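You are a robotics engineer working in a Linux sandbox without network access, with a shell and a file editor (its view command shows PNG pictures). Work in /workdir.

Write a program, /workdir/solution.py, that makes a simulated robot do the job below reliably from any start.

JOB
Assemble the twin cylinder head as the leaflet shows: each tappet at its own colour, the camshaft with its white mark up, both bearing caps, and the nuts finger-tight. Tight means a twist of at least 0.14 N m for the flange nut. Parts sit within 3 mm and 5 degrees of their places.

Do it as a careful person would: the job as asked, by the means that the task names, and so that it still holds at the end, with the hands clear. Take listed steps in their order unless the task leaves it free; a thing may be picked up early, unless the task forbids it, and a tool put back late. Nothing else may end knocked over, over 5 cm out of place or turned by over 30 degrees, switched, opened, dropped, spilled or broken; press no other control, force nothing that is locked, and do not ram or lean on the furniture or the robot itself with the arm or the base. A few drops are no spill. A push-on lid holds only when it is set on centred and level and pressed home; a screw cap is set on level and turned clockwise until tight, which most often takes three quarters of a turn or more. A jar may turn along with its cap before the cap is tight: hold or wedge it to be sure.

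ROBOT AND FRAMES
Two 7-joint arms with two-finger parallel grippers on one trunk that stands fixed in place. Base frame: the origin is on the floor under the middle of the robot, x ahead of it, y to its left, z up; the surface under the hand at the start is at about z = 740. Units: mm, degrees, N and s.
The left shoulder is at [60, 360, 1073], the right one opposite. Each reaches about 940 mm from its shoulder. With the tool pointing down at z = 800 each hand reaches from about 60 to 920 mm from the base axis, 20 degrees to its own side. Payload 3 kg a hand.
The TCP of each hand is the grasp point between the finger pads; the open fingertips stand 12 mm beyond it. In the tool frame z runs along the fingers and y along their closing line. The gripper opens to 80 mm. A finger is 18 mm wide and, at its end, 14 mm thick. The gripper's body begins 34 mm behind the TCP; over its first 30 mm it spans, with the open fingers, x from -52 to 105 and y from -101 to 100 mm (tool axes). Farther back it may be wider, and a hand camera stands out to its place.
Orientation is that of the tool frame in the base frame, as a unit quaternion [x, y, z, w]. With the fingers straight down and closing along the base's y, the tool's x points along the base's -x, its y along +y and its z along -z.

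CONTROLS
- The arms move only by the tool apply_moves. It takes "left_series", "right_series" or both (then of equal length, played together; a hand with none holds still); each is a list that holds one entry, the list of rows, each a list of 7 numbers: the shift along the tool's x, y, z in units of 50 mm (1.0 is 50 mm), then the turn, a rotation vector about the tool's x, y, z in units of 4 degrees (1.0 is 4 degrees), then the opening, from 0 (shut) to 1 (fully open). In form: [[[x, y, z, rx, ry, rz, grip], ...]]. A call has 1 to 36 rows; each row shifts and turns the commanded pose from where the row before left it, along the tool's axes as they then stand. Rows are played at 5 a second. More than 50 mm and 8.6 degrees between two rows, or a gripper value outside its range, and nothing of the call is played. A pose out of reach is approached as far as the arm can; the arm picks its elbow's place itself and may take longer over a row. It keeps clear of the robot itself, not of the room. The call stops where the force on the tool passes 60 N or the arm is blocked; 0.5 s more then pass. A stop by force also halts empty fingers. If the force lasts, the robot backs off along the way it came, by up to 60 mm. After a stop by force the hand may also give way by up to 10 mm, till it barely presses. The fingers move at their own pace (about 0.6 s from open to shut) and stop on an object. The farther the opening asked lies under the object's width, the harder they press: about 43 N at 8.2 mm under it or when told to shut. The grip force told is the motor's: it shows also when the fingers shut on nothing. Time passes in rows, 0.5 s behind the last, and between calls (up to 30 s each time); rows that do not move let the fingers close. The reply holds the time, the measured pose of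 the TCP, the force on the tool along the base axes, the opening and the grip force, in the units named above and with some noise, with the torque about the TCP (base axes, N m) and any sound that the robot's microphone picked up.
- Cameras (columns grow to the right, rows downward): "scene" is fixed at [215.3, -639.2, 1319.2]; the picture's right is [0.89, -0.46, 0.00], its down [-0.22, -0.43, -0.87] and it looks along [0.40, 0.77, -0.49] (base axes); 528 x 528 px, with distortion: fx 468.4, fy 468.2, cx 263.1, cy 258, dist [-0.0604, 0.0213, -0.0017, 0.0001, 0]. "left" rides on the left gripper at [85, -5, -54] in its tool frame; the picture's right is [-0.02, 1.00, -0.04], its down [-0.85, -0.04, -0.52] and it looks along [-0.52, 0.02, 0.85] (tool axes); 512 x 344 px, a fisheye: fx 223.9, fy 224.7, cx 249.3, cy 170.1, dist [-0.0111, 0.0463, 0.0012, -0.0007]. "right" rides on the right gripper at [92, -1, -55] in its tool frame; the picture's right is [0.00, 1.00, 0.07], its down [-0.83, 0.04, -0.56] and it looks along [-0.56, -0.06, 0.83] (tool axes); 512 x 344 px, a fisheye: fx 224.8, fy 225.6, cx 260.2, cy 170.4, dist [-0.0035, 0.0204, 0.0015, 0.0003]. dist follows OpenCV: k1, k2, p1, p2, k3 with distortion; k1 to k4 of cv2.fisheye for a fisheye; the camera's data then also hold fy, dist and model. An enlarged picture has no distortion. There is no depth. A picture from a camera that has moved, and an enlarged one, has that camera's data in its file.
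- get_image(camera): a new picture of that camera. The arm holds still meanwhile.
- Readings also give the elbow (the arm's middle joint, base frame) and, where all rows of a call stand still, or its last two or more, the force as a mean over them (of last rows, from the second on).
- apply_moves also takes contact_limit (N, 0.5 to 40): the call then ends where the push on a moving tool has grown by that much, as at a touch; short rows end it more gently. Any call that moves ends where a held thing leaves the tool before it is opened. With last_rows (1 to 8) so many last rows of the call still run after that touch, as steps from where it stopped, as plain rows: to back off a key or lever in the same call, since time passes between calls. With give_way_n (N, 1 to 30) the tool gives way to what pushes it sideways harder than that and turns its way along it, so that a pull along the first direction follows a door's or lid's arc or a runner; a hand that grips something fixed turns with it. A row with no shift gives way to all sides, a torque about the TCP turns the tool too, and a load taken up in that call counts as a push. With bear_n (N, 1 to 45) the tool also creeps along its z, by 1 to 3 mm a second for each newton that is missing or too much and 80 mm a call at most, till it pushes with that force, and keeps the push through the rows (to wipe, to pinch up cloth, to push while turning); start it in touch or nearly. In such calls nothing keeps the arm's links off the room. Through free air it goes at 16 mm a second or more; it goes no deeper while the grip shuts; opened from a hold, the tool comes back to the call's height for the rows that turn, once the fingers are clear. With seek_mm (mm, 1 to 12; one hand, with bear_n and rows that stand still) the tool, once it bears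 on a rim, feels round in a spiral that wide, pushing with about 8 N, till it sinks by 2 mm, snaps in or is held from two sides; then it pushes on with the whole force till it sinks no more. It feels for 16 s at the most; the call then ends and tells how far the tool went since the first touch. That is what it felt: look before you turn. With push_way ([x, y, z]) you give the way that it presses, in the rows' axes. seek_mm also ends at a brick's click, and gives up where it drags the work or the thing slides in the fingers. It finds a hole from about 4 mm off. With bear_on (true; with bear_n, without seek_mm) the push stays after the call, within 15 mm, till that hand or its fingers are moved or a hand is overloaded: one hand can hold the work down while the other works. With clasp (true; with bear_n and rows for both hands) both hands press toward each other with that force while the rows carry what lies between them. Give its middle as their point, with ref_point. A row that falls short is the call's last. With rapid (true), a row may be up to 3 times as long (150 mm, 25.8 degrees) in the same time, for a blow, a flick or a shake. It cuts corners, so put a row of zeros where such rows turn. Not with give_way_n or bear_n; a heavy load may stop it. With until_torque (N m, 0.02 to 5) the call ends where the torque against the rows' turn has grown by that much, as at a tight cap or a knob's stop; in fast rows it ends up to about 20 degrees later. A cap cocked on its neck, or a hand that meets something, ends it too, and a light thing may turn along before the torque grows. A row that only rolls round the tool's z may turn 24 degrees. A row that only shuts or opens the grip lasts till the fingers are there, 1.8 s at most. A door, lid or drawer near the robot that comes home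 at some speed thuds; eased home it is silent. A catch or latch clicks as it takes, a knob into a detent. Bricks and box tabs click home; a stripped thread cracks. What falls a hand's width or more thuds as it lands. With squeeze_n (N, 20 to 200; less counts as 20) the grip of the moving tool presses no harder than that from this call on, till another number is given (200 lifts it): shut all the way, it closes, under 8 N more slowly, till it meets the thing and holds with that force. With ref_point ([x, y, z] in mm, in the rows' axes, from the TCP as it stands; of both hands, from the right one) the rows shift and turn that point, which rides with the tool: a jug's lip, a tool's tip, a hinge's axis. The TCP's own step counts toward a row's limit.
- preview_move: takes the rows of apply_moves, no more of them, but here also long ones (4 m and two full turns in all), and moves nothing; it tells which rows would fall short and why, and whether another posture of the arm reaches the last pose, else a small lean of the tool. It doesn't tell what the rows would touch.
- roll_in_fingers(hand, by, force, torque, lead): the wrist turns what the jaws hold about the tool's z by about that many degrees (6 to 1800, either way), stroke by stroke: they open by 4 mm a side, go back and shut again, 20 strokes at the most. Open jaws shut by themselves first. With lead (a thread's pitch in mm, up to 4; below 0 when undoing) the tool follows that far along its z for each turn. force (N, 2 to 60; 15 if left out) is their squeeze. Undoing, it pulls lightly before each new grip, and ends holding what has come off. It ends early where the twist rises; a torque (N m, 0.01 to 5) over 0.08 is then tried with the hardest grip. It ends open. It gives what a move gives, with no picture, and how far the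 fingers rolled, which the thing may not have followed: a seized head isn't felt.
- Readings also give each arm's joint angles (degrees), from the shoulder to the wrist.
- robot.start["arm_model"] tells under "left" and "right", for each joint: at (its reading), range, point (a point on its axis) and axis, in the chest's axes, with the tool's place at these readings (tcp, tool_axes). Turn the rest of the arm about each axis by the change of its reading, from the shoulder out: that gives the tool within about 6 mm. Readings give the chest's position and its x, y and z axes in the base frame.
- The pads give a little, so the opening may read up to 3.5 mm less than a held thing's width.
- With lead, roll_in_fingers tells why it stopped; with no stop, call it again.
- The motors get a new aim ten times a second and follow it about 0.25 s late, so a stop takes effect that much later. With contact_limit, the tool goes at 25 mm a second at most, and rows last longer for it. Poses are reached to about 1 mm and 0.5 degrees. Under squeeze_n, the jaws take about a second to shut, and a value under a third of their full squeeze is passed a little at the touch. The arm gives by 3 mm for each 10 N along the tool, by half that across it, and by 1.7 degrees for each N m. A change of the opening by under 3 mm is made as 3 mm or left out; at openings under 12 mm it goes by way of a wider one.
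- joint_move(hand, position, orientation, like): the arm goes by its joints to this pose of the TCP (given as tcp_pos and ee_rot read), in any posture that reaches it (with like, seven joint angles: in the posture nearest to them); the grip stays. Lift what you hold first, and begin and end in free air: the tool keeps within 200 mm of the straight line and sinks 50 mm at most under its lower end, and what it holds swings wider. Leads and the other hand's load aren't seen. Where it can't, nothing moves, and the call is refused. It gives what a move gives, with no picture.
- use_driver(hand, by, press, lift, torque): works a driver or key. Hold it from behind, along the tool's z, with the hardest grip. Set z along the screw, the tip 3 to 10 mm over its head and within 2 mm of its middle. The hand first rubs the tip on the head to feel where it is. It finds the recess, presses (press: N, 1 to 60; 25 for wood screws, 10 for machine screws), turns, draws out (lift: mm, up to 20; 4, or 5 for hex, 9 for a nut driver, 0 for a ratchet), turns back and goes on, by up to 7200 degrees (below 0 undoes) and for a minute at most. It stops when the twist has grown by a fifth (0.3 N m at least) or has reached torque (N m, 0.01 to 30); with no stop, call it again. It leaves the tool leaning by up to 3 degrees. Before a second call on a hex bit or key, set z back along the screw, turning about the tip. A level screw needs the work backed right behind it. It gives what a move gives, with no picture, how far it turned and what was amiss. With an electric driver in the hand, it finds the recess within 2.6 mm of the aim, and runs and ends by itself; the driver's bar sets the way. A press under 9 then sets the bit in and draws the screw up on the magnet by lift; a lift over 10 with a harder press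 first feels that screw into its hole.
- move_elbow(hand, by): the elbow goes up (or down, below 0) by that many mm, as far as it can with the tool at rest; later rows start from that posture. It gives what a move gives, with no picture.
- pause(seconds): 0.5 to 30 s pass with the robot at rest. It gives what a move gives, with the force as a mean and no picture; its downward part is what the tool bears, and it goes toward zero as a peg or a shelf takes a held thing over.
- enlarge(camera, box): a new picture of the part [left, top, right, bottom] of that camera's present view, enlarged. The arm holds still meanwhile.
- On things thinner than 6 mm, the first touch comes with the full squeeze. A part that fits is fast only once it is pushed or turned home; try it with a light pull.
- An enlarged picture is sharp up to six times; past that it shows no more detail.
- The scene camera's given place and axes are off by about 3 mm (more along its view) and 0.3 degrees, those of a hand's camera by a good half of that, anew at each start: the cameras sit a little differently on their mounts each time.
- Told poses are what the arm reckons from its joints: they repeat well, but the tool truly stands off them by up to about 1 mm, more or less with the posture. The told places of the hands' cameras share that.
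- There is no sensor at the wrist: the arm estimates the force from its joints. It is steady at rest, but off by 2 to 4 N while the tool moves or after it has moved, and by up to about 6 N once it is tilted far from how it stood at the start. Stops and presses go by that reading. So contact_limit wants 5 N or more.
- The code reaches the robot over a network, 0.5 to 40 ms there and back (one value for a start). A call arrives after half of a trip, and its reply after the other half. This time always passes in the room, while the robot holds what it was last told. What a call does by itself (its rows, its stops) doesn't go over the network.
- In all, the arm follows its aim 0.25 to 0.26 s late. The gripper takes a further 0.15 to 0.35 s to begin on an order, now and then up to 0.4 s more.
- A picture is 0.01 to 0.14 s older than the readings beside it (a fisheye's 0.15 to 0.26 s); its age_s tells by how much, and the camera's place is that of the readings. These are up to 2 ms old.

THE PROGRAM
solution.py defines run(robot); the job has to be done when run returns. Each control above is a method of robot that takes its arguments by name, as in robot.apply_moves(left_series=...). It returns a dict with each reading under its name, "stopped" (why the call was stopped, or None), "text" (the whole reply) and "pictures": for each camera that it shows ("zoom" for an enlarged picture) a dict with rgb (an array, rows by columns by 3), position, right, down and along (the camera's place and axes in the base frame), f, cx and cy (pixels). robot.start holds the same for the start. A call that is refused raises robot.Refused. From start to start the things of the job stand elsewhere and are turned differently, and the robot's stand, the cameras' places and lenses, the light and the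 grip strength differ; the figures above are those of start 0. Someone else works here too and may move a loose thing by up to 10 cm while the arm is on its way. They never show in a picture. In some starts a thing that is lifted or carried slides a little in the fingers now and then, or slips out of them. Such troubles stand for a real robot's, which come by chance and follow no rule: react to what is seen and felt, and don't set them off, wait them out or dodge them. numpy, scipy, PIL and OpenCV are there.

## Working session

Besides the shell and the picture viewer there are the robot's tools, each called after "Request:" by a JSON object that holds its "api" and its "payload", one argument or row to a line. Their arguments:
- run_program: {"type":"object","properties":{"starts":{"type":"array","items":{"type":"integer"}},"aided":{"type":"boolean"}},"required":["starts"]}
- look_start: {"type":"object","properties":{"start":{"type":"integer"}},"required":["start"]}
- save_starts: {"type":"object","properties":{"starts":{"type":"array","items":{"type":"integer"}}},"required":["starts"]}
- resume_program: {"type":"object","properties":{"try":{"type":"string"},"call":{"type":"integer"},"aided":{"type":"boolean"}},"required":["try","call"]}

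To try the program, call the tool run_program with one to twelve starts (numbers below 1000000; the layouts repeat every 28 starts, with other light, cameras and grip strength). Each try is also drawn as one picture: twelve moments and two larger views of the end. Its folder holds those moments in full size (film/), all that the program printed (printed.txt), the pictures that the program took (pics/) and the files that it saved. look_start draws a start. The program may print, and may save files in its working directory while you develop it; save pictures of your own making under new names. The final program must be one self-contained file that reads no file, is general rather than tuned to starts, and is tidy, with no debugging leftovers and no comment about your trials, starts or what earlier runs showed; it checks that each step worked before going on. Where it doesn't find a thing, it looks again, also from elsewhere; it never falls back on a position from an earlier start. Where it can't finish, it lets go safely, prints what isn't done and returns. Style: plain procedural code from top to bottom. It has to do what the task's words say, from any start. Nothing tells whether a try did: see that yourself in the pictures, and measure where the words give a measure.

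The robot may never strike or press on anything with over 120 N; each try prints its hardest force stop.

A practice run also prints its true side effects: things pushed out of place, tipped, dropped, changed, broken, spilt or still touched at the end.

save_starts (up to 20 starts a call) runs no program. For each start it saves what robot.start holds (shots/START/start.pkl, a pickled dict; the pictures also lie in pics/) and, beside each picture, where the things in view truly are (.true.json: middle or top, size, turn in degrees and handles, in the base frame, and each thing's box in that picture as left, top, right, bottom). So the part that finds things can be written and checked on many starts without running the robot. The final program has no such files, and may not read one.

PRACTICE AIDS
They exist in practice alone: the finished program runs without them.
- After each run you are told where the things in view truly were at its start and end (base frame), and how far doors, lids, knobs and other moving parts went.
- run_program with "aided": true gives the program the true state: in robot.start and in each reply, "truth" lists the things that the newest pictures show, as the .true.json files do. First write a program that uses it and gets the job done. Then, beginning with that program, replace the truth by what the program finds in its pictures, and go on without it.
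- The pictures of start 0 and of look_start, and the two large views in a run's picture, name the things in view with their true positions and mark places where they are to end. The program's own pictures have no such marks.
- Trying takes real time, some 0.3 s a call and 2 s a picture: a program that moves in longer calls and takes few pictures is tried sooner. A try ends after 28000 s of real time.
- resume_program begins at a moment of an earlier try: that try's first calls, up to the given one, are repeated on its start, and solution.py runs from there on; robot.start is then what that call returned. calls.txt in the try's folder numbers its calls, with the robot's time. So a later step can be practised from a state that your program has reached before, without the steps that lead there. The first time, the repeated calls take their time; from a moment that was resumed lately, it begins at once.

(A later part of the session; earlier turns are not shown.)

```bash
cd /workdir && cat src/a_geometry.py src/b_models.py src/c_vision.py
```

```text
"""Assemble the twin cylinder head: tappets, camshaft, bearing caps, nuts.

Things are found by laying the edges of small solid models over the pictures of
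the hand cameras. Lengths are in mm, angles in degrees, poses are 4 x 4 matrices.
"""
import itertools
from types import SimpleNamespace

import cv2
import numpy as np
from scipy import ndimage
from scipy.spatial import ConvexHull
from scipy.spatial.transform import Rotation

# ---------------------------------------------------------------- geometry

UP = np.array([0.0, 0.0, 1.0])


def unit(v):
    return v / (np.linalg.norm(v, axis=-1, keepdims=True) + 1e-12)


def wrap(angle, period=360):
    return (angle + period / 2) % period - period / 2


def frame(position=(0, 0, 0), yaw=0, pitch=0, roll=0):
    pose = np.eye(4)
    pose[:3, :3] = Rotation.from_euler("ZYX", [yaw, pitch, roll], degrees=True).as_matrix()
    pose[:3, 3] = position
    return pose


def apply(pose, points):
    return np.asarray(points, float) @ pose[:3, :3].T + pose[:3, 3]


def inverse(pose):
    return np.linalg.inv(pose)


def shifted(pose, by):
    pose = pose.copy()
    pose[:3, 3] += by
    return pose


def at_height(pose, z):
    return shifted(pose, (z - pose[2, 3]) * UP)


def end_for_end(pose):
    return frame(pose[:3, 3], 180) @ frame(-pose[:3, 3]) @ pose


def heading(pose):
    return np.degrees(np.arctan2(pose[1, 0], pose[0, 0]))


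def angle_between(a, b):
    return np.degrees(np.arccos(np.clip(unit(a) @ unit(b), -1, 1)))


def turn_between(a, b):
    return np.degrees(np.arccos(np.clip((np.sum(a[:3, :3] * b[:3, :3]) - 1) / 2, -1, 1)))


def distance(a, b):
    return np.linalg.norm(a[:3, 3] - b[:3, 3])


def magnified(pose, factor, centre):
    return frame(centre) @ np.diag([factor, factor, factor, 1]) @ frame(-centre) @ pose


def blend(start, goal, part):
    turn = Rotation.from_matrix(start[:3, :3].T @ goal[:3, :3]).as_rotvec()
    pose = shifted(start, part * (goal - start)[:3, 3])
    pose[:3, :3] = start[:3, :3] @ Rotation.from_rotvec(part * turn).as_matrix()
    return pose


def tool_frame(position, yaw=0, pitch=0, roll=0):
    """A hand with its fingers down; pitch leans it about the closing line, camera up."""
    return frame(position, yaw, 0, roll) @ frame(pitch=pitch + 180)


# ---------------------------------------------------------------- models
# Sizes are nominal; the scale of the whole set is measured on the head.
# The head's frame lies on the table: x runs along the bores, y away from the colour patches.

COLOURS = ("red", "yellow", "green", "blue")
BORE_X = (-60, -20, 20, 60)
SADDLE_X, STUD_Y = 95, 28
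PLATE_Z, FLOOR_Z, RIM_Z, BORE_Z, SADDLE_Z, STUD_Z = 6, 77, 89.1, 92, 116.7, 150.4
TAPPET_HEIGHT, CAP_HEIGHT, NUT_HEIGHT, REST_Z = 26, 18, 14, 32


def ring(radius, z, x=0, y=0, count=32, phase=0):
    a = np.radians(phase + np.arange(count) * 360 / count)
    return np.c_[x + radius * np.cos(a), y + radius * np.sin(a), np.full(count, z)]


def lathe(profile, x=0, y=0, count=32):
    return np.vstack([ring(radius, z, x, y, count) for radius, z in profile])


def block(xs, ys, zs):
    return np.array(list(itertools.product(xs, ys, zs)), float)


def lattice(xs, ys, zs, step):
    axes = [np.linspace(low, high, 1 + int(np.ceil(abs(high - low) / step))) for low, high in (xs, ys, zs)]
    return np.stack(np.meshgrid(*axes, indexing="ij"), -1)


def line_samples(a, b, step, normals, crisp, darker=(0, 0, 0), sunk=0):
    """Rows of: point, tangent, two face normals, way to the darker side, crisp, sunk."""
    a, b = np.array(a, float), np.array(b, float)
    count = max(1, round(np.linalg.norm(b - a) / step))
    return [np.r_[a + (b - a) * (i + 0.5) / count, unit(b - a), normals[0], normals[1],
                  darker, crisp, sunk] for i in range(count)]


def marking(corners, normal, step, dark=0, sunk=0, closed=True):
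    """An outline on a face; dark is 1 if its inside is darker and -1 if it is lighter."""
    corners = np.array(corners, float)
    rows = []
    for a, b in zip(corners, np.roll(corners, -1, 0)[:None if closed else -1]):
        inward = corners.mean(0) - (a + b) / 2
        rows += line_samples(a, b, step, (normal, normal), 1, dark * unit(inward), sunk)
    return rows


def build(clouds, step, markings=(), plain=()):
    """A model of convex solids; the plain ones only hide things and give no edges."""
    rows, solids = list(markings), []
    for index, cloud in enumerate(list(clouds) + list(plain)):
        hull = ConvexHull(cloud)
        solids.append({"planes": np.unique(hull.equations.round(4), axis=0),
                       "corners": cloud[hull.vertices]})
        if index >= len(clouds):
            continue
        for face, others in enumerate(hull.neighbors):
            for k, other in enumerate(others):
                normals = hull.equations[[face, other], :3]
                a, b = cloud[np.delete(hull.simplices[face], k)]
                bend = normals[0] @ normals[1]
                if face < other and bend < 0.9995:
                    rows += line_samples(a, b, step, normals, bend < 0.85)
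    return {"solids": solids, "edges": np.array(rows),
            "corners": np.vstack([solid["corners"] for solid in solids])}


def scaled(model, scale):
    edges = model["edges"].copy()
    edges[:, :3] *= scale
    solids = [{"planes": solid["planes"] * [1, 1, 1, scale], "corners": solid["corners"] * scale}
              for solid in model["solids"]]
    return {"solids": solids, "edges": edges, "corners": model["corners"] * scale}


def tappet_model():
    top = TAPPET_HEIGHT / 2
    body = lathe([(13.9, -top), (14.95, 1.05 - top), (14.95, top - 0.7), (14.3, top)])
    return build([body], 3, marking(ring(12.8, top + 0.1), UP, 3))


def nut_model():
    top = NUT_HEIGHT / 2
    hexagon = np.vstack([lathe([(7.5, 2 - top), (7.5, top - 1.3)], count=6), ring(6.2, top, count=24)])
    flange = lathe([(8.75, -top), (8.75, 1.4 - top), (8.2, 2 - top)], count=24)
    holes = (marking(ring(4.35, top - 0.65, count=24), UP, 2, 1, 0.65)
             + marking(ring(4.35, 0.65 - top, count=24), -UP, 2, 1, 0.65))
    return build([hexagon, flange], 2, holes)


def cap_model():
    top = CAP_HEIGHT / 2
    profile = [(10, -top), (10, top - 1.4), (8.6, top)]
    bosses = [lathe(profile, y=y, count=24) for y in (-STUD_Y, STUD_Y)]
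    marks = [edge for edge in build(bosses, 3)["edges"] if abs(edge[1]) > STUD_Y]
    for y, side in itertools.product((-STUD_Y, STUD_Y), (-1, 1)):
        marks += marking(ring(4.4, side * (top - 1.5), y=y, count=20), side * UP, 3, 1, 1.5)
    a = np.radians(np.arange(0, 181, 15))
    for side in (-1, 1):
        across = np.array([side, 0.0, 0.0])
        arch = np.c_[np.full(len(a), side * 10), 12.3 * np.cos(a), 12.3 * np.sin(a) - top]
        marks += marking(arch, across, 3, closed=False)
        marks += line_samples((side * 10, -STUD_Y, top), (side * 10, STUD_Y, top), 3, (across, UP), 1)
        marks += line_samples((-10, side * 12.3, -top), (10, side * 12.3, -top), 3, (-UP, -UP), 1)
        for end in (-1, 1):
            marks += line_samples((side * 10, end * 12.3, -top), (side * 10, end * STUD_Y, -top),
                                  3, (across, -UP), 1)
    return build([], 3, marks, bosses + [block((-10, 10), (-STUD_Y, STUD_Y), (-top, top))])


def camshaft_model():
    """x runs along the shaft, away from the disc; the white mark is up."""
    profiles = [[(10.4, -130), (10.4, 110.5), (9, 112)],
                [(19, -140), (20.8, -138), (20.8, -132), (19, -130)]]
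    profiles += [[(11.9, x - 9.5), (11.9, x + 9.5)] for x in (-SADDLE_X, SADDLE_X)]
    profiles += [[(13.7, x - 3.2), (15.2, x - 1.7), (15.2, x + 1.7), (13.7, x + 3.2)]
                 for x in (-SADDLE_X - 14.5, -SADDLE_X + 14.5)]
    clouds = [lathe(profile, count=24)[:, [2, 0, 1]] for profile in profiles]
    lobe = np.vstack([lathe([(radius, -6.15), (radius, 6.15)], y=lift, count=24)
                      for radius, lift in ((13.4, 0), (11.2, 8.8))])[:, [2, 0, 1]]
    clouds += [apply(frame((x, 0, 0), roll=roll), lobe) for x, roll in zip(BORE_X, (77, -31, 31, -77))]
    mark = [(-140, -3.2, 20.9), (-129.6, -3.2, 20.9), (-129.6, 3.2, 20.9), (-140, 3.2, 20.9)]
    return build(clouds, 4, marking(mark, UP, 1.5, -1))


def rest_model():
    """The camshaft's wooden rest."""
    clouds = [block((-110, 110), (-22, 22), (0, 6))]
    for x, side in itertools.product((-SADDLE_X, SADDLE_X), (-1, 1)):
        section = [(0, 6), (22, 6), (22, 30.7), (15.7, 30.7), (0, 15)]
        clouds.append(np.array([(x + dx, side * y, z) for dx in (-8, 8) for y, z in section], float))
    return build(clouds, 5)


def head_model():
    plate = block((-150, 150), (-85, 85), (0, PLATE_Z))
    marks, clouds = marking(plate[[1, 3, 7, 5]], UP, 12), []
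    plain = [plate, block((-115, 115), (-62, 62), (PLATE_Z, FLOOR_Z)), block((-70, 70), (-68, 68), (28, 68))]
    plain += [block((x - 4, x + 4), (-82, 82), (44, 52)) for x in (-63, -17, 17, 63)]
    for side in (-1, 1):
        plain += [block((-115, 115), (side * 55, side * 62), (FLOOR_Z, RIM_Z)),
                  block((side * 109, side * 115), (-62, 62), (FLOOR_Z, RIM_Z))]
        plain += [lathe([(6, PLATE_Z), (6, PLATE_Z + 5)], side * 140, y, 6) for y in (-75, 75)]
    for x in BORE_X:
        plain.append(lathe([(20, FLOOR_Z), (20, BORE_Z)], x, count=16))
        marks += marking(ring(20, BORE_Z, x), UP, 5, -1) + marking(ring(15.15, BORE_Z - 1.4, x), UP, 5, 1, 1.4)
        marks += marking([(x - 11, -61, RIM_Z), (x - 11, -54.5, RIM_Z), (x + 11, -54.5, RIM_Z),
                          (x + 11, -61, RIM_Z)], UP, 2.5, closed=False)
    for x, y in itertools.product((-78, 0, 78), (-43, 43)):
        marks += marking(ring(4.2, FLOOR_Z + 0.8, x, y, 20), UP, 3, 1)
    for x, side in itertools.product((-SADDLE_X, SADDLE_X), (-1, 1)):
        clouds += [block((x - 10.1, x + 10.1), (side * 12.1, side * 38), (FLOOR_Z, SADDLE_Z)),
                   lathe([(3.8, SADDLE_Z), (3.8, STUD_Z - 1.5), (2.9, STUD_Z)], x, side * STUD_Y, 16)]
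        plain.append(block((x - 10, x + 10), (0, side * 13), (FLOOR_Z, SADDLE_Z - 12)))
    return build(clouds, 4, marks, plain)


def leaflet_model(margin=0):
    """A wedge that holds the leaflet and its stand, from the middle of its foot."""
    section = [(1 - margin, 0), (154, 265 + margin), (160 + margin, 265 + margin), (195 + margin, 0)]
    wedge = np.array([(side * (210 + margin), y, z) for side in (-1, 1) for y, z in section], float)
    sheet = [(-210, 0, 1), (210, 0, 1), (210, 148.5, 258), (-210, 148.5, 258)]
    return build([], 8, marking(sheet, (0, -0.87, 0.5), 8, -1), [wedge])


def finger_model(gap):
    """Both fingers and the palm in the tool's frame, with the edges of the black pads."""
    front, back = np.array([1.0, 0, 0]), np.array([0, 0, -1.0])
    marks, plain = [], [block((-24, 24), (-101, 101), (-100, -34))]
    for side in (-1, 1):
        y = side * (gap / 2 + np.array([0, 8.2, 9.5, 15, 18, 26]))
        plain += [block((-9, 9), y[[0, 3]], (-5, 12)),
                  np.vstack([block((-9, 9), y[[1, 3]], (-5,)), block((-10, 10), y[[4, 5]], (-21,))]),
                  block((-10, 10), y[[3, 5]], (-34, -21))]
        marks += line_samples((9, y[2], -4), (9, y[2], 8), 0.7, (front, front), 1, (0, -side, 0))
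        marks += line_samples((8, y[1], -5), (-7, y[1], -5), 1.5, (back, back), 1, (0, -side, 0), 0.3)
        marks += line_samples((9, y[0] + side, -5), (9, y[1] - side, -5), 0.4, (front, front), 1, back)
    return build([], 1, marks, plain)


def shell(xs, ys, zs, step):
    """Points on the faces of a box."""
    points = lattice(xs, ys, zs, step)
    inner = np.zeros(points.shape[:3], bool)
    inner[1:-1, 1:-1, 1:-1] = True
    return points[~inner]


def hand_points(camera, gap):
    """Points all over the fingers, palm, wrist and camera, in the tool's frame."""
    finger = np.vstack([shell((-9, 9), (1, 15), (-5, 12), 4), shell((-10, 10), (13, 21), (-13, -13), 4),
                        shell((-10, 10), (15, 26), (-30, -21), 5)]) + (0, gap / 2, 0)
    return np.vstack([finger, finger * (1, -1, 1),
                      shell((-22, 22), (-102, 102), (-40, -34), 6),
                      shell((-26, 26), (-102, 102), (-62, -50), 12),
                      shell((-32, 32), (-104, 104), (-100, -75), 13),
                      shell((-54, -32), (-22, 22), (-84, -39), 7),
                      shell((-17, 25), (-18, 18), (-36, 9), 7) + camera,
                      shell((35, 75), (-15, 15), (-135, -85), 15),
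                      lathe([(46, -105), (50, -130), (65, -155), (70, -200), (70, -260)], count=24)])


# ---------------------------------------------------------------- pictures and edges


def make_view(picture):
    view = {key: picture[key] for key in ("rgb", "f", "cx", "cy")}
    view["fy"] = picture.get("fy", picture["f"])
    view["fisheye"] = picture["dist"] if picture.get("model") == "fisheye" else None
    view["pose"] = np.eye(4)
    view["pose"][:3] = np.transpose([picture[key] for key in ("right", "down", "along", "position")])
    rgb = np.asarray(picture["rgb"], np.float32)
    view["log"] = np.log(rgb + 0.25 * float(np.median(rgb)) + 6)
    view["screens"] = []
    return view


def project(view, points):
    p = (np.asarray(points, float) - view["pose"][:3, 3]) @ view["pose"][:3, :3]
    if view["fisheye"] is None:
        factor = 1 / np.maximum(p[..., 2], 1.0)
    else:
        radius = np.hypot(p[..., 0], p[..., 1]) + 1e-9
        theta = np.arctan2(radius, p[..., 2])
        factor = theta * np.polyval(np.r_[view["fisheye"][::-1], 1], np.minimum(theta, 1.6) ** 2) / radius
    return np.stack([view["cx"] + view["f"] * factor * p[..., 0],
                     view["cy"] + view["fy"] * factor * p[..., 1]], -1)


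def on_level(view, pixels, z):
    """Where the rays through pixels of an enlarged picture meet a level plane."""
    flat = (np.asarray(pixels, float) - (view["cx"], view["cy"])) / (view["f"], view["fy"])
    rays = np.concatenate([flat, np.ones_like(flat[..., :1])], -1) @ view["pose"][:3, :3].T
    eye = view["pose"][:3, 3]
    return eye + rays * (z - eye[2]) / np.minimum(rays[..., 2:], -1e-3)


def level_under(view, z):
    """For every pixel, its point on a level plane."""
    return on_level(view, np.stack(np.indices(view["rgb"].shape[:2])[::-1], -1), z)


def in_picture(view, points, border=2):
    pixels = project(view, points)
    size = np.array(view["rgb"].shape[1::-1])
    return ((pixels >= border) & (pixels <= size - 1 - border)).all(-1)


def sample(view, points, image=None):
    """The picture's log colours at points of the room."""
    pixels = project(view, points).astype(np.float32)
    grid = pixels.reshape(pixels.shape[0], -1, 2)
    values = cv2.remap(view["log"] if image is None else image, grid, None, cv2.INTER_LINEAR,
                       borderMode=cv2.BORDER_REPLICATE)
    return values.reshape(pixels.shape[:-1] + (-1,))


def pixel_size(view, point):
    """How many mm a pixel spans at this point."""
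    across = unit(np.cross(point - view["pose"][:3, 3], view["pose"][:3, 1]))
    return 1 / np.linalg.norm(project(view, point + across) - project(view, point))


def hidden(model, points, eye, margin=0.0):
    """Which points the model hides from the eye, all in the model's frame."""
    result = np.zeros(len(points), bool)
    rays = unit(eye - points)
    for solid in model["solids"]:
        normals, offsets = solid["planes"][:, :3], solid["planes"][:, 3]
        rate = rays @ normals.T + 1e-9
        cross = -(points @ normals.T + offsets - margin) / rate
        enter = np.where(rate < 0, cross, 0).max(1)
        leave = np.where(rate > 0, cross, 1e9).min(1)
        result |= (np.maximum(enter, 0) < leave) & (enter < np.linalg.norm(eye - points, axis=1))
    return result


def in_sight(view, points):
    """Which points are in the picture and not behind the fingers or a known thing."""
    seen = in_picture(view, points)
    for model, pose in view["screens"]:
        back = inverse(pose)
        seen[seen] = ~hidden(model, apply(back, points[seen]), apply(back, view["pose"][:3, 3]))
    return seen


def visible_edges(model, pose, view, screened=True):
    """Points on the edges that the view shows, their tangents, normals and polarity."""
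    eye = view["pose"][:3, 3]
    local_eye = apply(inverse(pose), eye)
    rows = model["edges"]
    sight = unit(local_eye - rows[:, :3])
    first, second = (np.sum(rows[:, k:k + 3] * sight, 1) for k in (6, 9))
    outline = (first > 0) != (second > 0)
    rows = rows[outline | ((rows[:, 15] > 0) & (np.minimum(first, second) > 0.12))]
    lifted = rows[:, :3] + unit(rows[:, 6:9] + rows[:, 9:12]) * (0.15 + rows[:, 16:17])
    keep = ~hidden(model, lifted, local_eye)
    if screened:
        keep[keep] = in_sight(view, apply(pose, lifted[keep]))
    rows = rows[keep]
    points, tangents = apply(pose, rows[:, :3]), unit(rows[:, 3:6] @ pose[:3, :3].T)
    sight = unit(eye - points)
    normals = np.cross(tangents, sight)
    keep = np.linalg.norm(normals, axis=1) > 0.3
    normals = unit(normals)
    polarity = -np.sign(np.sum(rows[:, 12:15] @ pose[:3, :3].T * normals, 1).round(2))
    return points[keep], np.cross(sight, normals)[keep], normals[keep], polarity[keep]


def edge_peaks(model, pose, view, reach):
    """For each model edge point, the picture's edges across it: offsets and strengths."""
    points, tangents, normals, polarity = visible_edges(model, pose, view)
    if len(points) < 3:
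        return None
    pixel = pixel_size(view, points.mean(0))
    step = max(0.8 * pixel, reach / 24)
    half = int(np.ceil(reach / step)) + 3
    across = np.arange(-half, half + 1) * step
    along = np.arange(-2, 3) * step
    patch = sample(view, points[:, None, None] + across[:, None, None] * normals[:, None, None]
                   + along[:, None] * tangents[:, None, None])
    rise = ndimage.gaussian_filter1d(patch.mean(2), 1.2, 1, order=1, mode="nearest")
    slope = np.tensordot(patch, np.arange(-2, 3) / 10, (2, 0))
    askew = np.mean(ndimage.gaussian_filter1d(slope, 1.2, 1) ** 2, 2)
    size = np.sqrt(np.mean(rise ** 2, 2))
    strength = size ** 2 / (size ** 2 + 5 * askew + 0.018 ** 2) * (1 - 0.25 * np.exp(-size / 0.08))
    strength *= rise.mean(2) * polarity[:, None] >= 0
    before, here, after = size[:, :-2], size[:, 1:-1], size[:, 2:]
    strength = strength[:, 1:-1] * ((here > before) & (here >= after))
    offset = across[1:-1] + step * np.clip(
        0.5 * (after - before) / np.maximum(2 * here - before - after, 1e-6), -1, 1)
    best = np.argsort(-strength, 1)[:, :5]
    return (points, normals, np.take_along_axis(offset, best, 1), np.take_along_axis(strength, best, 1),
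            np.full(len(points), max(0.2, 0.7 * pixel)))


def fit(model, pose, views, slack, reaches=(3, 1.5), axes=np.eye(3), pivot=None):
    """Move the model onto the views' edges; gives the pose and how well it lies, 0 to 1.

    slack tells how far the pose may be off: three shifts and three turns along the
    given axes, and the relative scale.
    """
    slack = np.r_[slack[:3], np.radians(slack[3:6]), slack[6] if len(slack) > 6 else 0]
    total, score = np.zeros(7), 0.0
    for reach in reaches:
        found = [peaks for peaks in (edge_peaks(model, pose, view, reach) for view in views) if peaks]
        if not found:
            return pose, 0.0
        points, normals, offsets, strengths, floor = (np.concatenate(column) for column in zip(*found))
        centre = pose[:3, 3] if pivot is None else pivot
        arm = points - centre
        jacobian = np.c_[normals @ axes, np.cross(arm, normals) @ axes, np.sum(arm * normals, 1)] * slack
        change, index = np.zeros(7), np.arange(len(points))
        for width in reach * np.array([0.7, 0.5, 0.35, 0.25, 0.17, 0.12]):
            width = np.maximum(width, floor)
            miss = offsets - (jacobian @ change)[:, None]
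            likely = strengths * np.exp(-0.5 * (miss / width[:, None]) ** 2)
            best = likely.argmax(1)
            weighted = jacobian.T * (0.2 * likely[index, best] / width ** 2)
            change = np.linalg.solve(weighted @ jacobian + np.eye(7), weighted @ offsets[index, best] - total)
        miss = offsets - (jacobian @ change)[:, None]
        likely = strengths * np.exp(-0.5 * (miss / (1.5 * floor[:, None])) ** 2)
        score = likely.max(1).sum() / (len(points) + 5)
        total += change
        change = change * slack
        motion = np.eye(4)
        motion[:3, :3] = Rotation.from_rotvec(axes @ change[3:6]).as_matrix() * (1 + change[6])
        motion[:3, 3] = centre + axes @ change[:3] - motion[:3, :3] @ centre
        pose = motion @ pose
    return pose, score


def scan(model, poses, view, cell, radius, ignored=None):
    """Slide the model from each pose over a level, in steps of a cell; gives (match, pose), best first."""
    if not poses:
        return []
    factor = min(1.0, pixel_size(view, poses[0][:3, 3]) / cell)
    image = cv2.resize(view["log"], None, fx=factor, fy=factor, interpolation=cv2.INTER_AREA)
    rise = (ndimage.gaussian_filter(image, (0.8, 0.8, 0), (0, 1, 0))
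            + 1j * ndimage.gaussian_filter(image, (0.8, 0.8, 0), (1, 0, 0)))
    field = np.mean(rise ** 2, 2) / (np.mean(abs(rise) ** 2, 2) + 0.04 ** 2)
    if ignored is not None:
        field *= 1 - cv2.resize(ignored.astype(np.float32), field.shape[::-1], interpolation=cv2.INTER_AREA)
    reach = int(np.ceil(radius / cell))
    field = np.pad(np.dstack([field.real, field.imag]), ((reach + 1,) * 2, (reach + 1,) * 2, (0, 0)))
    results = []
    for pose in poses:
        points, tangents, _, _ = visible_edges(model, pose, view, screened=False)
        seen = in_picture(view, points)
        if seen.sum() < 10:
            continue
        pixels = project(view, points[seen])
        runs = unit(project(view, points[seen] + tangents[seen]) - pixels) @ [1, 1j]
        cells = np.round((pixels + 0.5) * factor - 0.5).astype(int)
        low, size = cells.min(0), np.ptp(cells, axis=0) + 1
        template = np.zeros((size[1], size[0], 2), np.float32)
        np.add.at(template, tuple((cells - low).T[::-1]), -np.c_[(runs ** 2).real, (runs ** 2).imag])
        window = field[low[1] + 1:, low[0] + 1:][:size[1] + 2 * reach, :size[0] + 2 * reach]
        _, match, _, at = cv2.minMaxLoc(cv2.matchTemplate(window.astype(np.float32), template, cv2.TM_CCORR))
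        middle = points[seen].mean(0)
        moved = on_level(view, project(view, middle) + (np.array(at) - reach) / factor, middle[2])
        results.append((match / (seen.sum() + 0.3 * (~seen).sum() + 5), shifted(pose, moved - middle)))
    return sorted(results, key=lambda result: -result[0])
```

```bash
cd /workdir && cat src/d_finding.py
```

```text
# ---------------------------------------------------------------- finding things in pictures

LEAST_SCORE = {"tappet": 0.39, "camshaft": 0.3, "cap": 0.41, "nut": 0.34}
HUES = {"red": 0, "yellow": 50, "green": 135, "blue": 220}


def colour_match(rgb, colour):
    """How well pixels show one of the four marking colours, from 0 to 1."""
    pixels = np.asarray(rgb, np.float32)
    hue, saturation, value = cv2.cvtColor(pixels.reshape(-1, 1, 3), cv2.COLOR_RGB2HSV)[:, 0].T
    width = 22 if colour in ("red", "yellow") else 40
    match = (np.exp(-(wrap(hue - HUES[colour]) / width) ** 4) * np.clip((saturation - 0.15) / 0.25, 0, 1)
             * np.clip(value * saturation / 20, 0, 1))
    return match.reshape(pixels.shape[:-1])


def colour_at(view, points):
    """The marking colour that shows best at these points, and how well."""
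    rgb = sample(view, points, view["rgb"])
    matches = [colour_match(rgb, colour).mean() for colour in COLOURS]
    return COLOURS[np.argmax(matches)], max(matches)


def patch_points(x):
    return block(x + np.arange(-6, 7, 3), (-59, -57), (RIM_Z,))


def head_guesses(view, table):
    """Poses of the head that would explain a row of the four colours, the likeliest first."""
    maps = {colour: cv2.GaussianBlur(colour_match(view["rgb"], colour), (0, 0), 2.5) for colour in COLOURS}
    spots = []
    for colour in ("green", "blue"):
        _, _, stats, centres = cv2.connectedComponentsWithStats((maps[colour] > 0.2).astype(np.uint8))
        spots.append(on_level(view, centres[(stats[:, 4] > 25) & (stats[:, 4] < 3000)], table + RIM_Z))
    patches = np.array([(x, -61, RIM_Z - 4) for x in BORE_X])
    guesses = []
    for green, blue in itertools.product(*spots):
        for order in itertools.permutations(COLOURS):
            along = (blue - green) / (BORE_X[order.index("blue")] - BORE_X[order.index("green")])
            scale = np.linalg.norm(along)
            if not 0.8 < scale < 1.2:
                continue
            pose = frame(yaw=np.degrees(np.arctan2(along[1], along[0]))) @ np.diag([scale] * 3 + [1])
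            pose[:3, 3] = green - apply(pose, patches[order.index("green")])
            match = min(sample(view, apply(pose, [patch]), maps[colour]).item()
                        for patch, colour in zip(patches, order))
            if match > 0.15:
                guesses.append((match, pose))
    return [pose for _, pose in sorted(guesses, key=lambda guess: -guess[0])[:8]]


def find_head(model, view, table):
    """The head's pose, scale included, in one view, and how well it fits."""
    poses = [pose @ frame((0, -61, 0), yaw) @ np.diag([scale, scale, scale, 1]) @ frame((0, 61, 0))
             for pose in head_guesses(view, table) for yaw in (-4, 0, 4) for scale in (0.96, 1.04)]
    fits = [fit(model, pose, [view], (5, 5, 0, 0, 0, 4, 0.05), (10, 6, 4, 3))
            for _, pose in scan(model, poses, view, 3, 15)[:3]]
    return max(fits, key=lambda result: result[1], default=(None, 0.0))


def resting(model, pose, level):
    """The pose lowered or raised until the model touches the level."""
    return shifted(pose, UP * (level - apply(pose, model["corners"])[:, 2].min()))


def ways_to_lie(kind):
    """For each face or edge that a small part can lie on, its turns about the vertical."""
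    faces = {"tappet": [(0, 0, 15), (90, 0, 360), (180, 0, 15)],
             "nut": [(0, 0, 60), (100, 30, 360), (94, 0, 360), (180, 0, 60)],
             "cap": [(0, 0, 180), (90, 0, 180), (180, 0, 180), (270, 0, 180)]}[kind]
    return [[frame(yaw=yaw, pitch=pitch) @ frame(yaw=spin) for yaw in range(0, turn, 6 if kind == "cap" else 15)]
            for pitch, spin, turn in faces]


def silhouette(view, things, grow=0):
    """The pixels that these models cover."""
    mask = np.zeros(view["rgb"].shape[:2], np.uint8)
    for model, pose in things:
        for solid in model["solids"]:
            pixels = np.clip(project(view, apply(pose, solid["corners"])), -2e4, 2e4)
            cv2.fillConvexPoly(mask, cv2.convexHull(pixels.round().astype(np.int32)), 1)
    return cv2.dilate(mask, disc(grow)) > 0


def disc(radius):
    return cv2.getStructuringElement(cv2.MORPH_ELLIPSE, (2 * round(radius) + 1,) * 2)


def tappet_end(model, pose, view):
    """The colour on the end of a tappet that faces the camera, and whether the pose has that as its top."""
    facing = unit(view["pose"][:3, 3] - pose[:3, 3]) @ pose[:3, 2]
    end = np.sign(facing) * model["corners"][:, 2].max()
    points = apply(pose, lathe([(5, end), (10, end)]))
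    points = points[in_sight(view, points)]
    if abs(facing) < 0.17 or len(points) < 8:
        return None, None
    rgb = np.median(sample(view, points, view["rgb"]), 0) + 4
    hue, saturation, _ = cv2.cvtColor(np.float32([[rgb]]), cv2.COLOR_RGB2HSV)[0, 0]
    colour = min(COLOURS, key=lambda colour: abs(wrap(hue - HUES[colour])))
    return (colour if saturation > 0.38 else None), facing > 0


def tappet_colour(part, view):
    """The colour of a tappet that stands upright; in the shade of any other pose it is not to be trusted."""
    upright = part.kind == "tappet" and part.pose[2, 2] > 0.7
    return tappet_end(part.model, part.pose, view)[0] if upright else None


def shines_lengthwise(model, pose, view):
    """Whether the side of a lying tappet shows the stripes of light that run along a polished cylinder."""
    radius, _, top = model["corners"].max(0)
    side = apply(pose, [ring(radius, z) for z in top * np.linspace(-0.6, 0.6, 5)])
    facing = unit(side[2] - pose[:3, 3]) @ unit(view["pose"][:3, 3] - pose[:3, 3]) > 0.45
    light = sample(view, side[:, facing])[..., 2]
    return light.mean(0).std() > max(0.15, 2 * light.mean(1).std())


def shows_proper_face(model, pose, view):
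    """Whether a cap shows the even top or the shaded arch that this pose turns to the camera."""
    facing = unit(view["pose"][:3, 3] - pose[:3, 3]) @ pose[:3, 2]
    face = np.sign(facing) * model["corners"][:, 2].max()
    points = apply(pose, lattice((-5, 5), (-17, 17), (face, face), 2)[:, :, 0])
    if abs(facing) < 0.55 or not in_sight(view, points.reshape(-1, 3)).all():
        return True
    light = np.median(sample(view, points).mean(2), 0)
    return (abs(light[2:] - light[:-2]).max() > 0.3) == (facing < 0)


def looks_right(kind, model, pose, view):
    """Whether the colours agree: a brass nut, a grey cap, a bright tappet coloured on its top alone."""
    if kind == "tappet":
        colour, top = tappet_end(model, pose, view)
        return top in (None, colour is not None) and (abs(pose[2, 2]) > 0.5 or shines_lengthwise(model, pose, view))
    rgb = view["rgb"][silhouette(view, [(model, pose)])]
    if len(rgb) < 20 or kind == "cap" and not shows_proper_face(model, pose, view):
        return False
    brass = np.mean(colour_match(rgb, "yellow") * (rgb.min(1) < 0.55 * rgb.max(1)))
    return brass > 0.25 if kind == "nut" else brass < 0.6


def weight_of_match(model, pose, view, score):
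    """The length of the edges that a fit explains beyond chance, in mm."""
    points = visible_edges(model, pose, view)[0]
    cells = project(view, points) * pixel_size(view, pose[:3, 3]) // 3
    return 3 * len(np.unique(cells, axis=0)) * (score - 0.2)


def could_lie(model, pose, view):
    """Whether a part at this pose is mostly in sight and not inside a known thing."""
    seen, facing = (len(visible_edges(model, pose, view, screened)[0]) for screened in (True, False))
    return seen > 0.55 * facing and clearance(apply(pose, 0.5 * model["edges"][:, :3]), view["screens"]) > 0


def settle(kind, model, start, view):
    """Fit a part from a pose in which it lies flat; it may turn out to be propped up on something."""
    tilt = 5 if rolls(kind, start) else 1
    pose, score = fit(model, start, [view], (2, 2, 1, tilt, tilt, 6), (2.5, 1.5, 1))
    if 0.22 < score < 0.55:
        propped, better = fit(model, pose, [view], (4, 4, 5, 10, 10, 6), (5, 3, 2, 1.5, 1))
        if better - 0.1 > score:
            return propped, better - 0.1
    return pose, score


def rolls(kind, pose):
    return kind in ("tappet", "nut") and abs(pose[2, 2]) < 0.5


def identify(models, view, spot, radius):
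    """The small part that lies on the level of a spot and near it: its kind and pose, or None."""
    matches = []
    known = 0.7 * silhouette(view, view["screens"], 3)
    for kind, model in models.items():
        for turns in ways_to_lie(kind):
            poses = [resting(model, shifted(turn, spot), spot[2]) for turn in turns]
            best = [pose for _, pose in scan(model, poses, view, 1.2 if kind == "cap" else 0.8, radius, known)[:6]]
            for start in best + [end_for_end(pose) for pose in best] if rolls(kind, turns[0]) else best[:4]:
                pose, score = settle(kind, model, start, view)
                if score > LEAST_SCORE[kind] and could_lie(model, pose, view) and looks_right(kind, model, pose, view):
                    matches.append((weight_of_match(model, pose, view, score), kind, pose))
    return max(matches, key=lambda match: match[0])[1:] if matches else None


def refit(part, pose, views, slack, axes=np.eye(3)):
    """A part's pose near the expected one, or None if it does not show there."""
    starts = [pose]
    for k, side in itertools.product(np.nonzero(np.array(slack) >= 2)[0], (-1.5, 1.5)):
        change = np.eye(6)[k] * side * slack[k]
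        starts.append(shifted(pose, axes @ change[:3]))
        starts[-1][:3, :3] = Rotation.from_rotvec(axes @ change[3:], degrees=True).as_matrix() @ pose[:3, :3]
    best, found = LEAST_SCORE[part.kind], None
    for start, spin in itertools.product(starts, (0, -20, 20) if part.kind == "nut" else (0,)):
        fitted, score = fit(part.model, start @ frame(yaw=spin), views, slack, (4, 2, 1, 1), axes)
        if score > best:
            best, found = score + 0.02, fitted
    return found


def find_long_thing(model, view, spot, radius):
    """The pose of the camshaft or its rest, lying level near a spot, and how well it fits."""
    poses = [frame(spot, yaw) for yaw in range(0, 360, 3)]
    fits = [fit(model, pose, [view], (5, 5, 1, 0, 0, 3), (6, 3, 2))
            for _, pose in scan(model, poses, view, 2, radius, 0.7 * silhouette(view, view["screens"], 2))[:8]]
    return max(fits, key=lambda result: result[1], default=(None, 0.0))


def find_mark(model, pose, view):
    """The roll from this pose of the camshaft at which its white mark shows, or None."""
    scale = model["corners"][:, 0].min() / -140
    rim = apply(pose, scale * np.array([ring(21.3, x, count=360, phase=90)[:, [2, 0, 1]] for x in (-137, -135, -133)]))
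    light = sample(view, rim).min(2).mean(0)
    inside, left, right = (np.roll(ndimage.uniform_filter1d(light, size, mode="wrap"), by)
                           for size, by in ((13, 0), (3, 13), (3, -13)))
    facing = np.sum(unit(rim[1] - rim[1].mean(0)) * unit(view["pose"][:3, 3] - rim[1]), 1) > 0.4
    contrast = (inside - np.maximum(left, right)) * facing * in_sight(view, rim[1])
    return wrap(contrast.argmax()) if contrast.max() > 0.42 else None


def fit_camshaft(model, pose, view):
    """The camshaft's pose from a rough one that may be rolled or the wrong way round, and its score."""
    starts = []
    for turn in (np.eye(4), frame((-28, 0, 0), 180), frame(yaw=180)):
        poses = [pose @ turn @ frame(yaw=yaw, pitch=pitch, roll=roll)
                 for yaw in (-1.5, 1.5) for pitch in (-5, 0, 5) for roll in range(0, 360, 20)]
        starts += [start for _, start in scan(model, poses, view, 1.5, 25)[:4]]
    for _ in range(3):
        fits = [fit(model, start, [view], (3, 3, 6, 12, 4, 2), (5, 3, 2, 1.5), start[:3, :3]) for start in starts]
        pose, score = max(fits, key=lambda result: result[1], default=(pose, 0.0))
        mark = find_mark(model, pose, view)
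        starts = [pose @ frame(roll=roll) for roll in (range(0, 360, 20) if mark is None else [mark])]
    return pose, score


# ---------------------------------------------------------------- the table top

CELL = 5
GRID = lattice((100, 1300), (-1100, 1100), (0, 0), CELL)[:, :, 0]


def on_grid(view, mask, table):
    """A picture's mask carried over to the cells of the table."""
    cells = GRID + table * UP
    return in_picture(view, cells) & (sample(view, cells, mask.astype(np.float32))[..., 0] > 0.5)


def roughness(image):
    return np.linalg.norm([ndimage.gaussian_filter(image, (1.2, 1.2, 0), order)
                           for order in ((1, 0, 0), (0, 1, 0))], axis=(0, 3))


def bare_pixels(view, known):
    """The pixels that show nothing but table top, grown from points known to do so."""
    pixels = project(view, known[in_picture(view, known)]).round().astype(int)
    covered = silhouette(view, view["screens"], 1)
    seeds = tuple(pixels[~covered[pixels[:, 1], pixels[:, 0]]].T[::-1])
    if len(seeds[0]) < 20:
        return np.zeros_like(covered)
    tint = unit(cv2.GaussianBlur(view["rgb"].astype(np.float32), (0, 0), 1.2) + 4)
    table = unit(np.median(tint[seeds], 0))
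    alike = np.linalg.norm(tint - table, axis=2) < max(0.06, 0.45 * np.linalg.norm(table - 3 ** -0.5))
    labels, _ = ndimage.label(ndimage.binary_opening(alike & ~covered & (roughness(view["log"]) < 0.06)))
    counts = np.bincount(labels[seeds], minlength=labels.max() + 1)
    return (labels > 0) & (counts[labels] > 10)


def odd_pixels(view, bare):
    """How much each pixel on the table differs from its top, where no known thing accounts for it."""
    top = np.zeros(bare.shape, np.uint8)
    if bare.any():
        cv2.fillConvexPoly(top, cv2.convexHull(cv2.findNonZero(bare.astype(np.uint8))), 1)
    weight = cv2.GaussianBlur(bare.astype(np.float32), (0, 0), 12)[..., None]
    ground = cv2.GaussianBlur(view["log"] * bare[..., None], (0, 0), 12) / (weight + 1e-6)
    odd = np.minimum(np.linalg.norm(view["log"] - ground, axis=2), 0.8)
    return cv2.GaussianBlur(odd * ((top > 0) & ~bare & ~silhouette(view, view["screens"], 3)), (0, 0), 3.5)


def large_spots(view, odd, level):
    _, _, stats, centres = cv2.connectedComponentsWithStats((odd > 0.25).astype(np.uint8))
    order = 1 + np.argsort(-stats[1:, 4])
    return on_level(view, centres[order[stats[order, 4] > 1800]], level)


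def small_spots(view, odd, level):
    rows, columns = np.nonzero((odd > 0.25) & (odd == ndimage.maximum_filter(odd, 15)))
    order = np.argsort(-odd[rows, columns])
    return on_level(view, np.c_[columns, rows][order], level + 10) - 10 * UP


def new_edges(view, earlier, level):
    """How strongly each pixel shows an edge that an earlier view from the same place lacks, from 0 to 1."""
    before = ndimage.maximum_filter(roughness(sample(earlier, level_under(view, level))), 5)
    return np.clip((roughness(view["log"]) - 1.2 * before - 0.02) / 0.06, 0, 1)


def changed_spots(head, views, changes):
    """Points on and round the head where the views agree that something is new, the likeliest first."""
    points = apply(head, lattice((-172, 172), (-104, 104), (8, 160), 4))
    votes = [sample(view, points, cv2.GaussianBlur(change, (0, 0), 7))[..., 0] for view, change in zip(views, changes)]
    near = np.max(votes, 0) > 0.1
    seen = np.array([in_sight(view, points[near]) for view in views])
    points, agreed = points[near], np.sum(np.sqrt(np.array(votes)[:, near]) * seen, 0) / (seen.sum(0) + 0.7)
    spots = []
    while agreed.max(initial=0) > 0.2:
        spots.append(points[agreed.argmax()])
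        agreed[np.linalg.norm(points - spots[-1], axis=1) < 28] = 0
    return spots


def all_turns(kind):
    spins = {"tappet": (0,), "nut": (0, 30), "cap": range(0, 180, 12)}[kind]
    return [frame(yaw=yaw, pitch=pitch) @ frame(yaw=spin) for pitch in range(0, 181, 15) for spin in spins
            for yaw in np.linspace(0, 360, 1 + int(23 * np.sin(np.radians(pitch))), endpoint=False)]


def find_tumbled(kind, model, views, spot):
    """The pose of a part that lies anyhow near a spot, from two views, or None."""
    poses = [shifted(turn, spot) for turn in all_turns(kind)]
    cell, radius = (1.5, 30) if kind == "cap" else (1.0, 22)
    guesses, matches = [], []
    for view in views:
        fits = [fit(model, start, [view], (3, 3, 5, 8, 8, 8), (4, 2.5, 1.5, 1))
                for _, start in scan(model, poses, view, cell, radius, view["unchanged"])[:20]]
        for pose, _ in sorted(fits, key=lambda result: -weight_of_match(model, result[0], view, result[1]))[:6]:
            ray = unit((pose - view["pose"])[:3, 3])
            guesses.append(max((fit(model, shifted(pose, depth * ray), views, (3, 3, 5, 3, 3, 3), (3, 2, 1))
                                for depth in range(-18, 19, 6)), key=lambda result: result[1])[0])
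    for pose in guesses + [guess @ frame(pitch=180) for guess in guesses]:
        scores = [fit(model, pose, [view], (1, 1, 1, 1, 1, 1), (2, 1, 1))[1] for view in views]
        weight = sum(weight_of_match(model, pose, view, score) for view, score in zip(views, scores)
                     if looks_right(kind, model, pose, view))
        if weight > 0 and np.mean(scores) > LEAST_SCORE[kind]:
            matches.append((weight, pose))
    return max(matches, key=lambda match: match[0], default=(0, None))[1]


def find_leaflet(head, light):
    """The middle of the leaflet's foot: a long line behind the head where the white begins."""
    points = lattice((-550, 550), (60, 450), (0, 0), CELL)[:, :, 0]
    best, leaflet = 0.2, None
    for yaw in range(-40, 41, 2):
        pose = head @ frame(yaw=yaw)
        cells = (apply(pose, points) - GRID[0, 0])[..., :2] / CELL
        white = ndimage.map_coordinates(light * 1.0, np.moveaxis(cells, 2, 0), order=1)
        lines = ndimage.uniform_filter1d(ndimage.uniform_filter1d(white, 85, 0, mode="constant"), 15, 0)
        before = np.cumsum(lines, 1)
        match = (before[:, 6:] - 2.5 * before[:, :-6]) / 6
        i, j = np.unravel_index(match.argmax(), match.shape)
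        if match[i, j] > best:
            best, leaflet = match[i, j], pose @ frame(points[i, j])
    return leaflet
```

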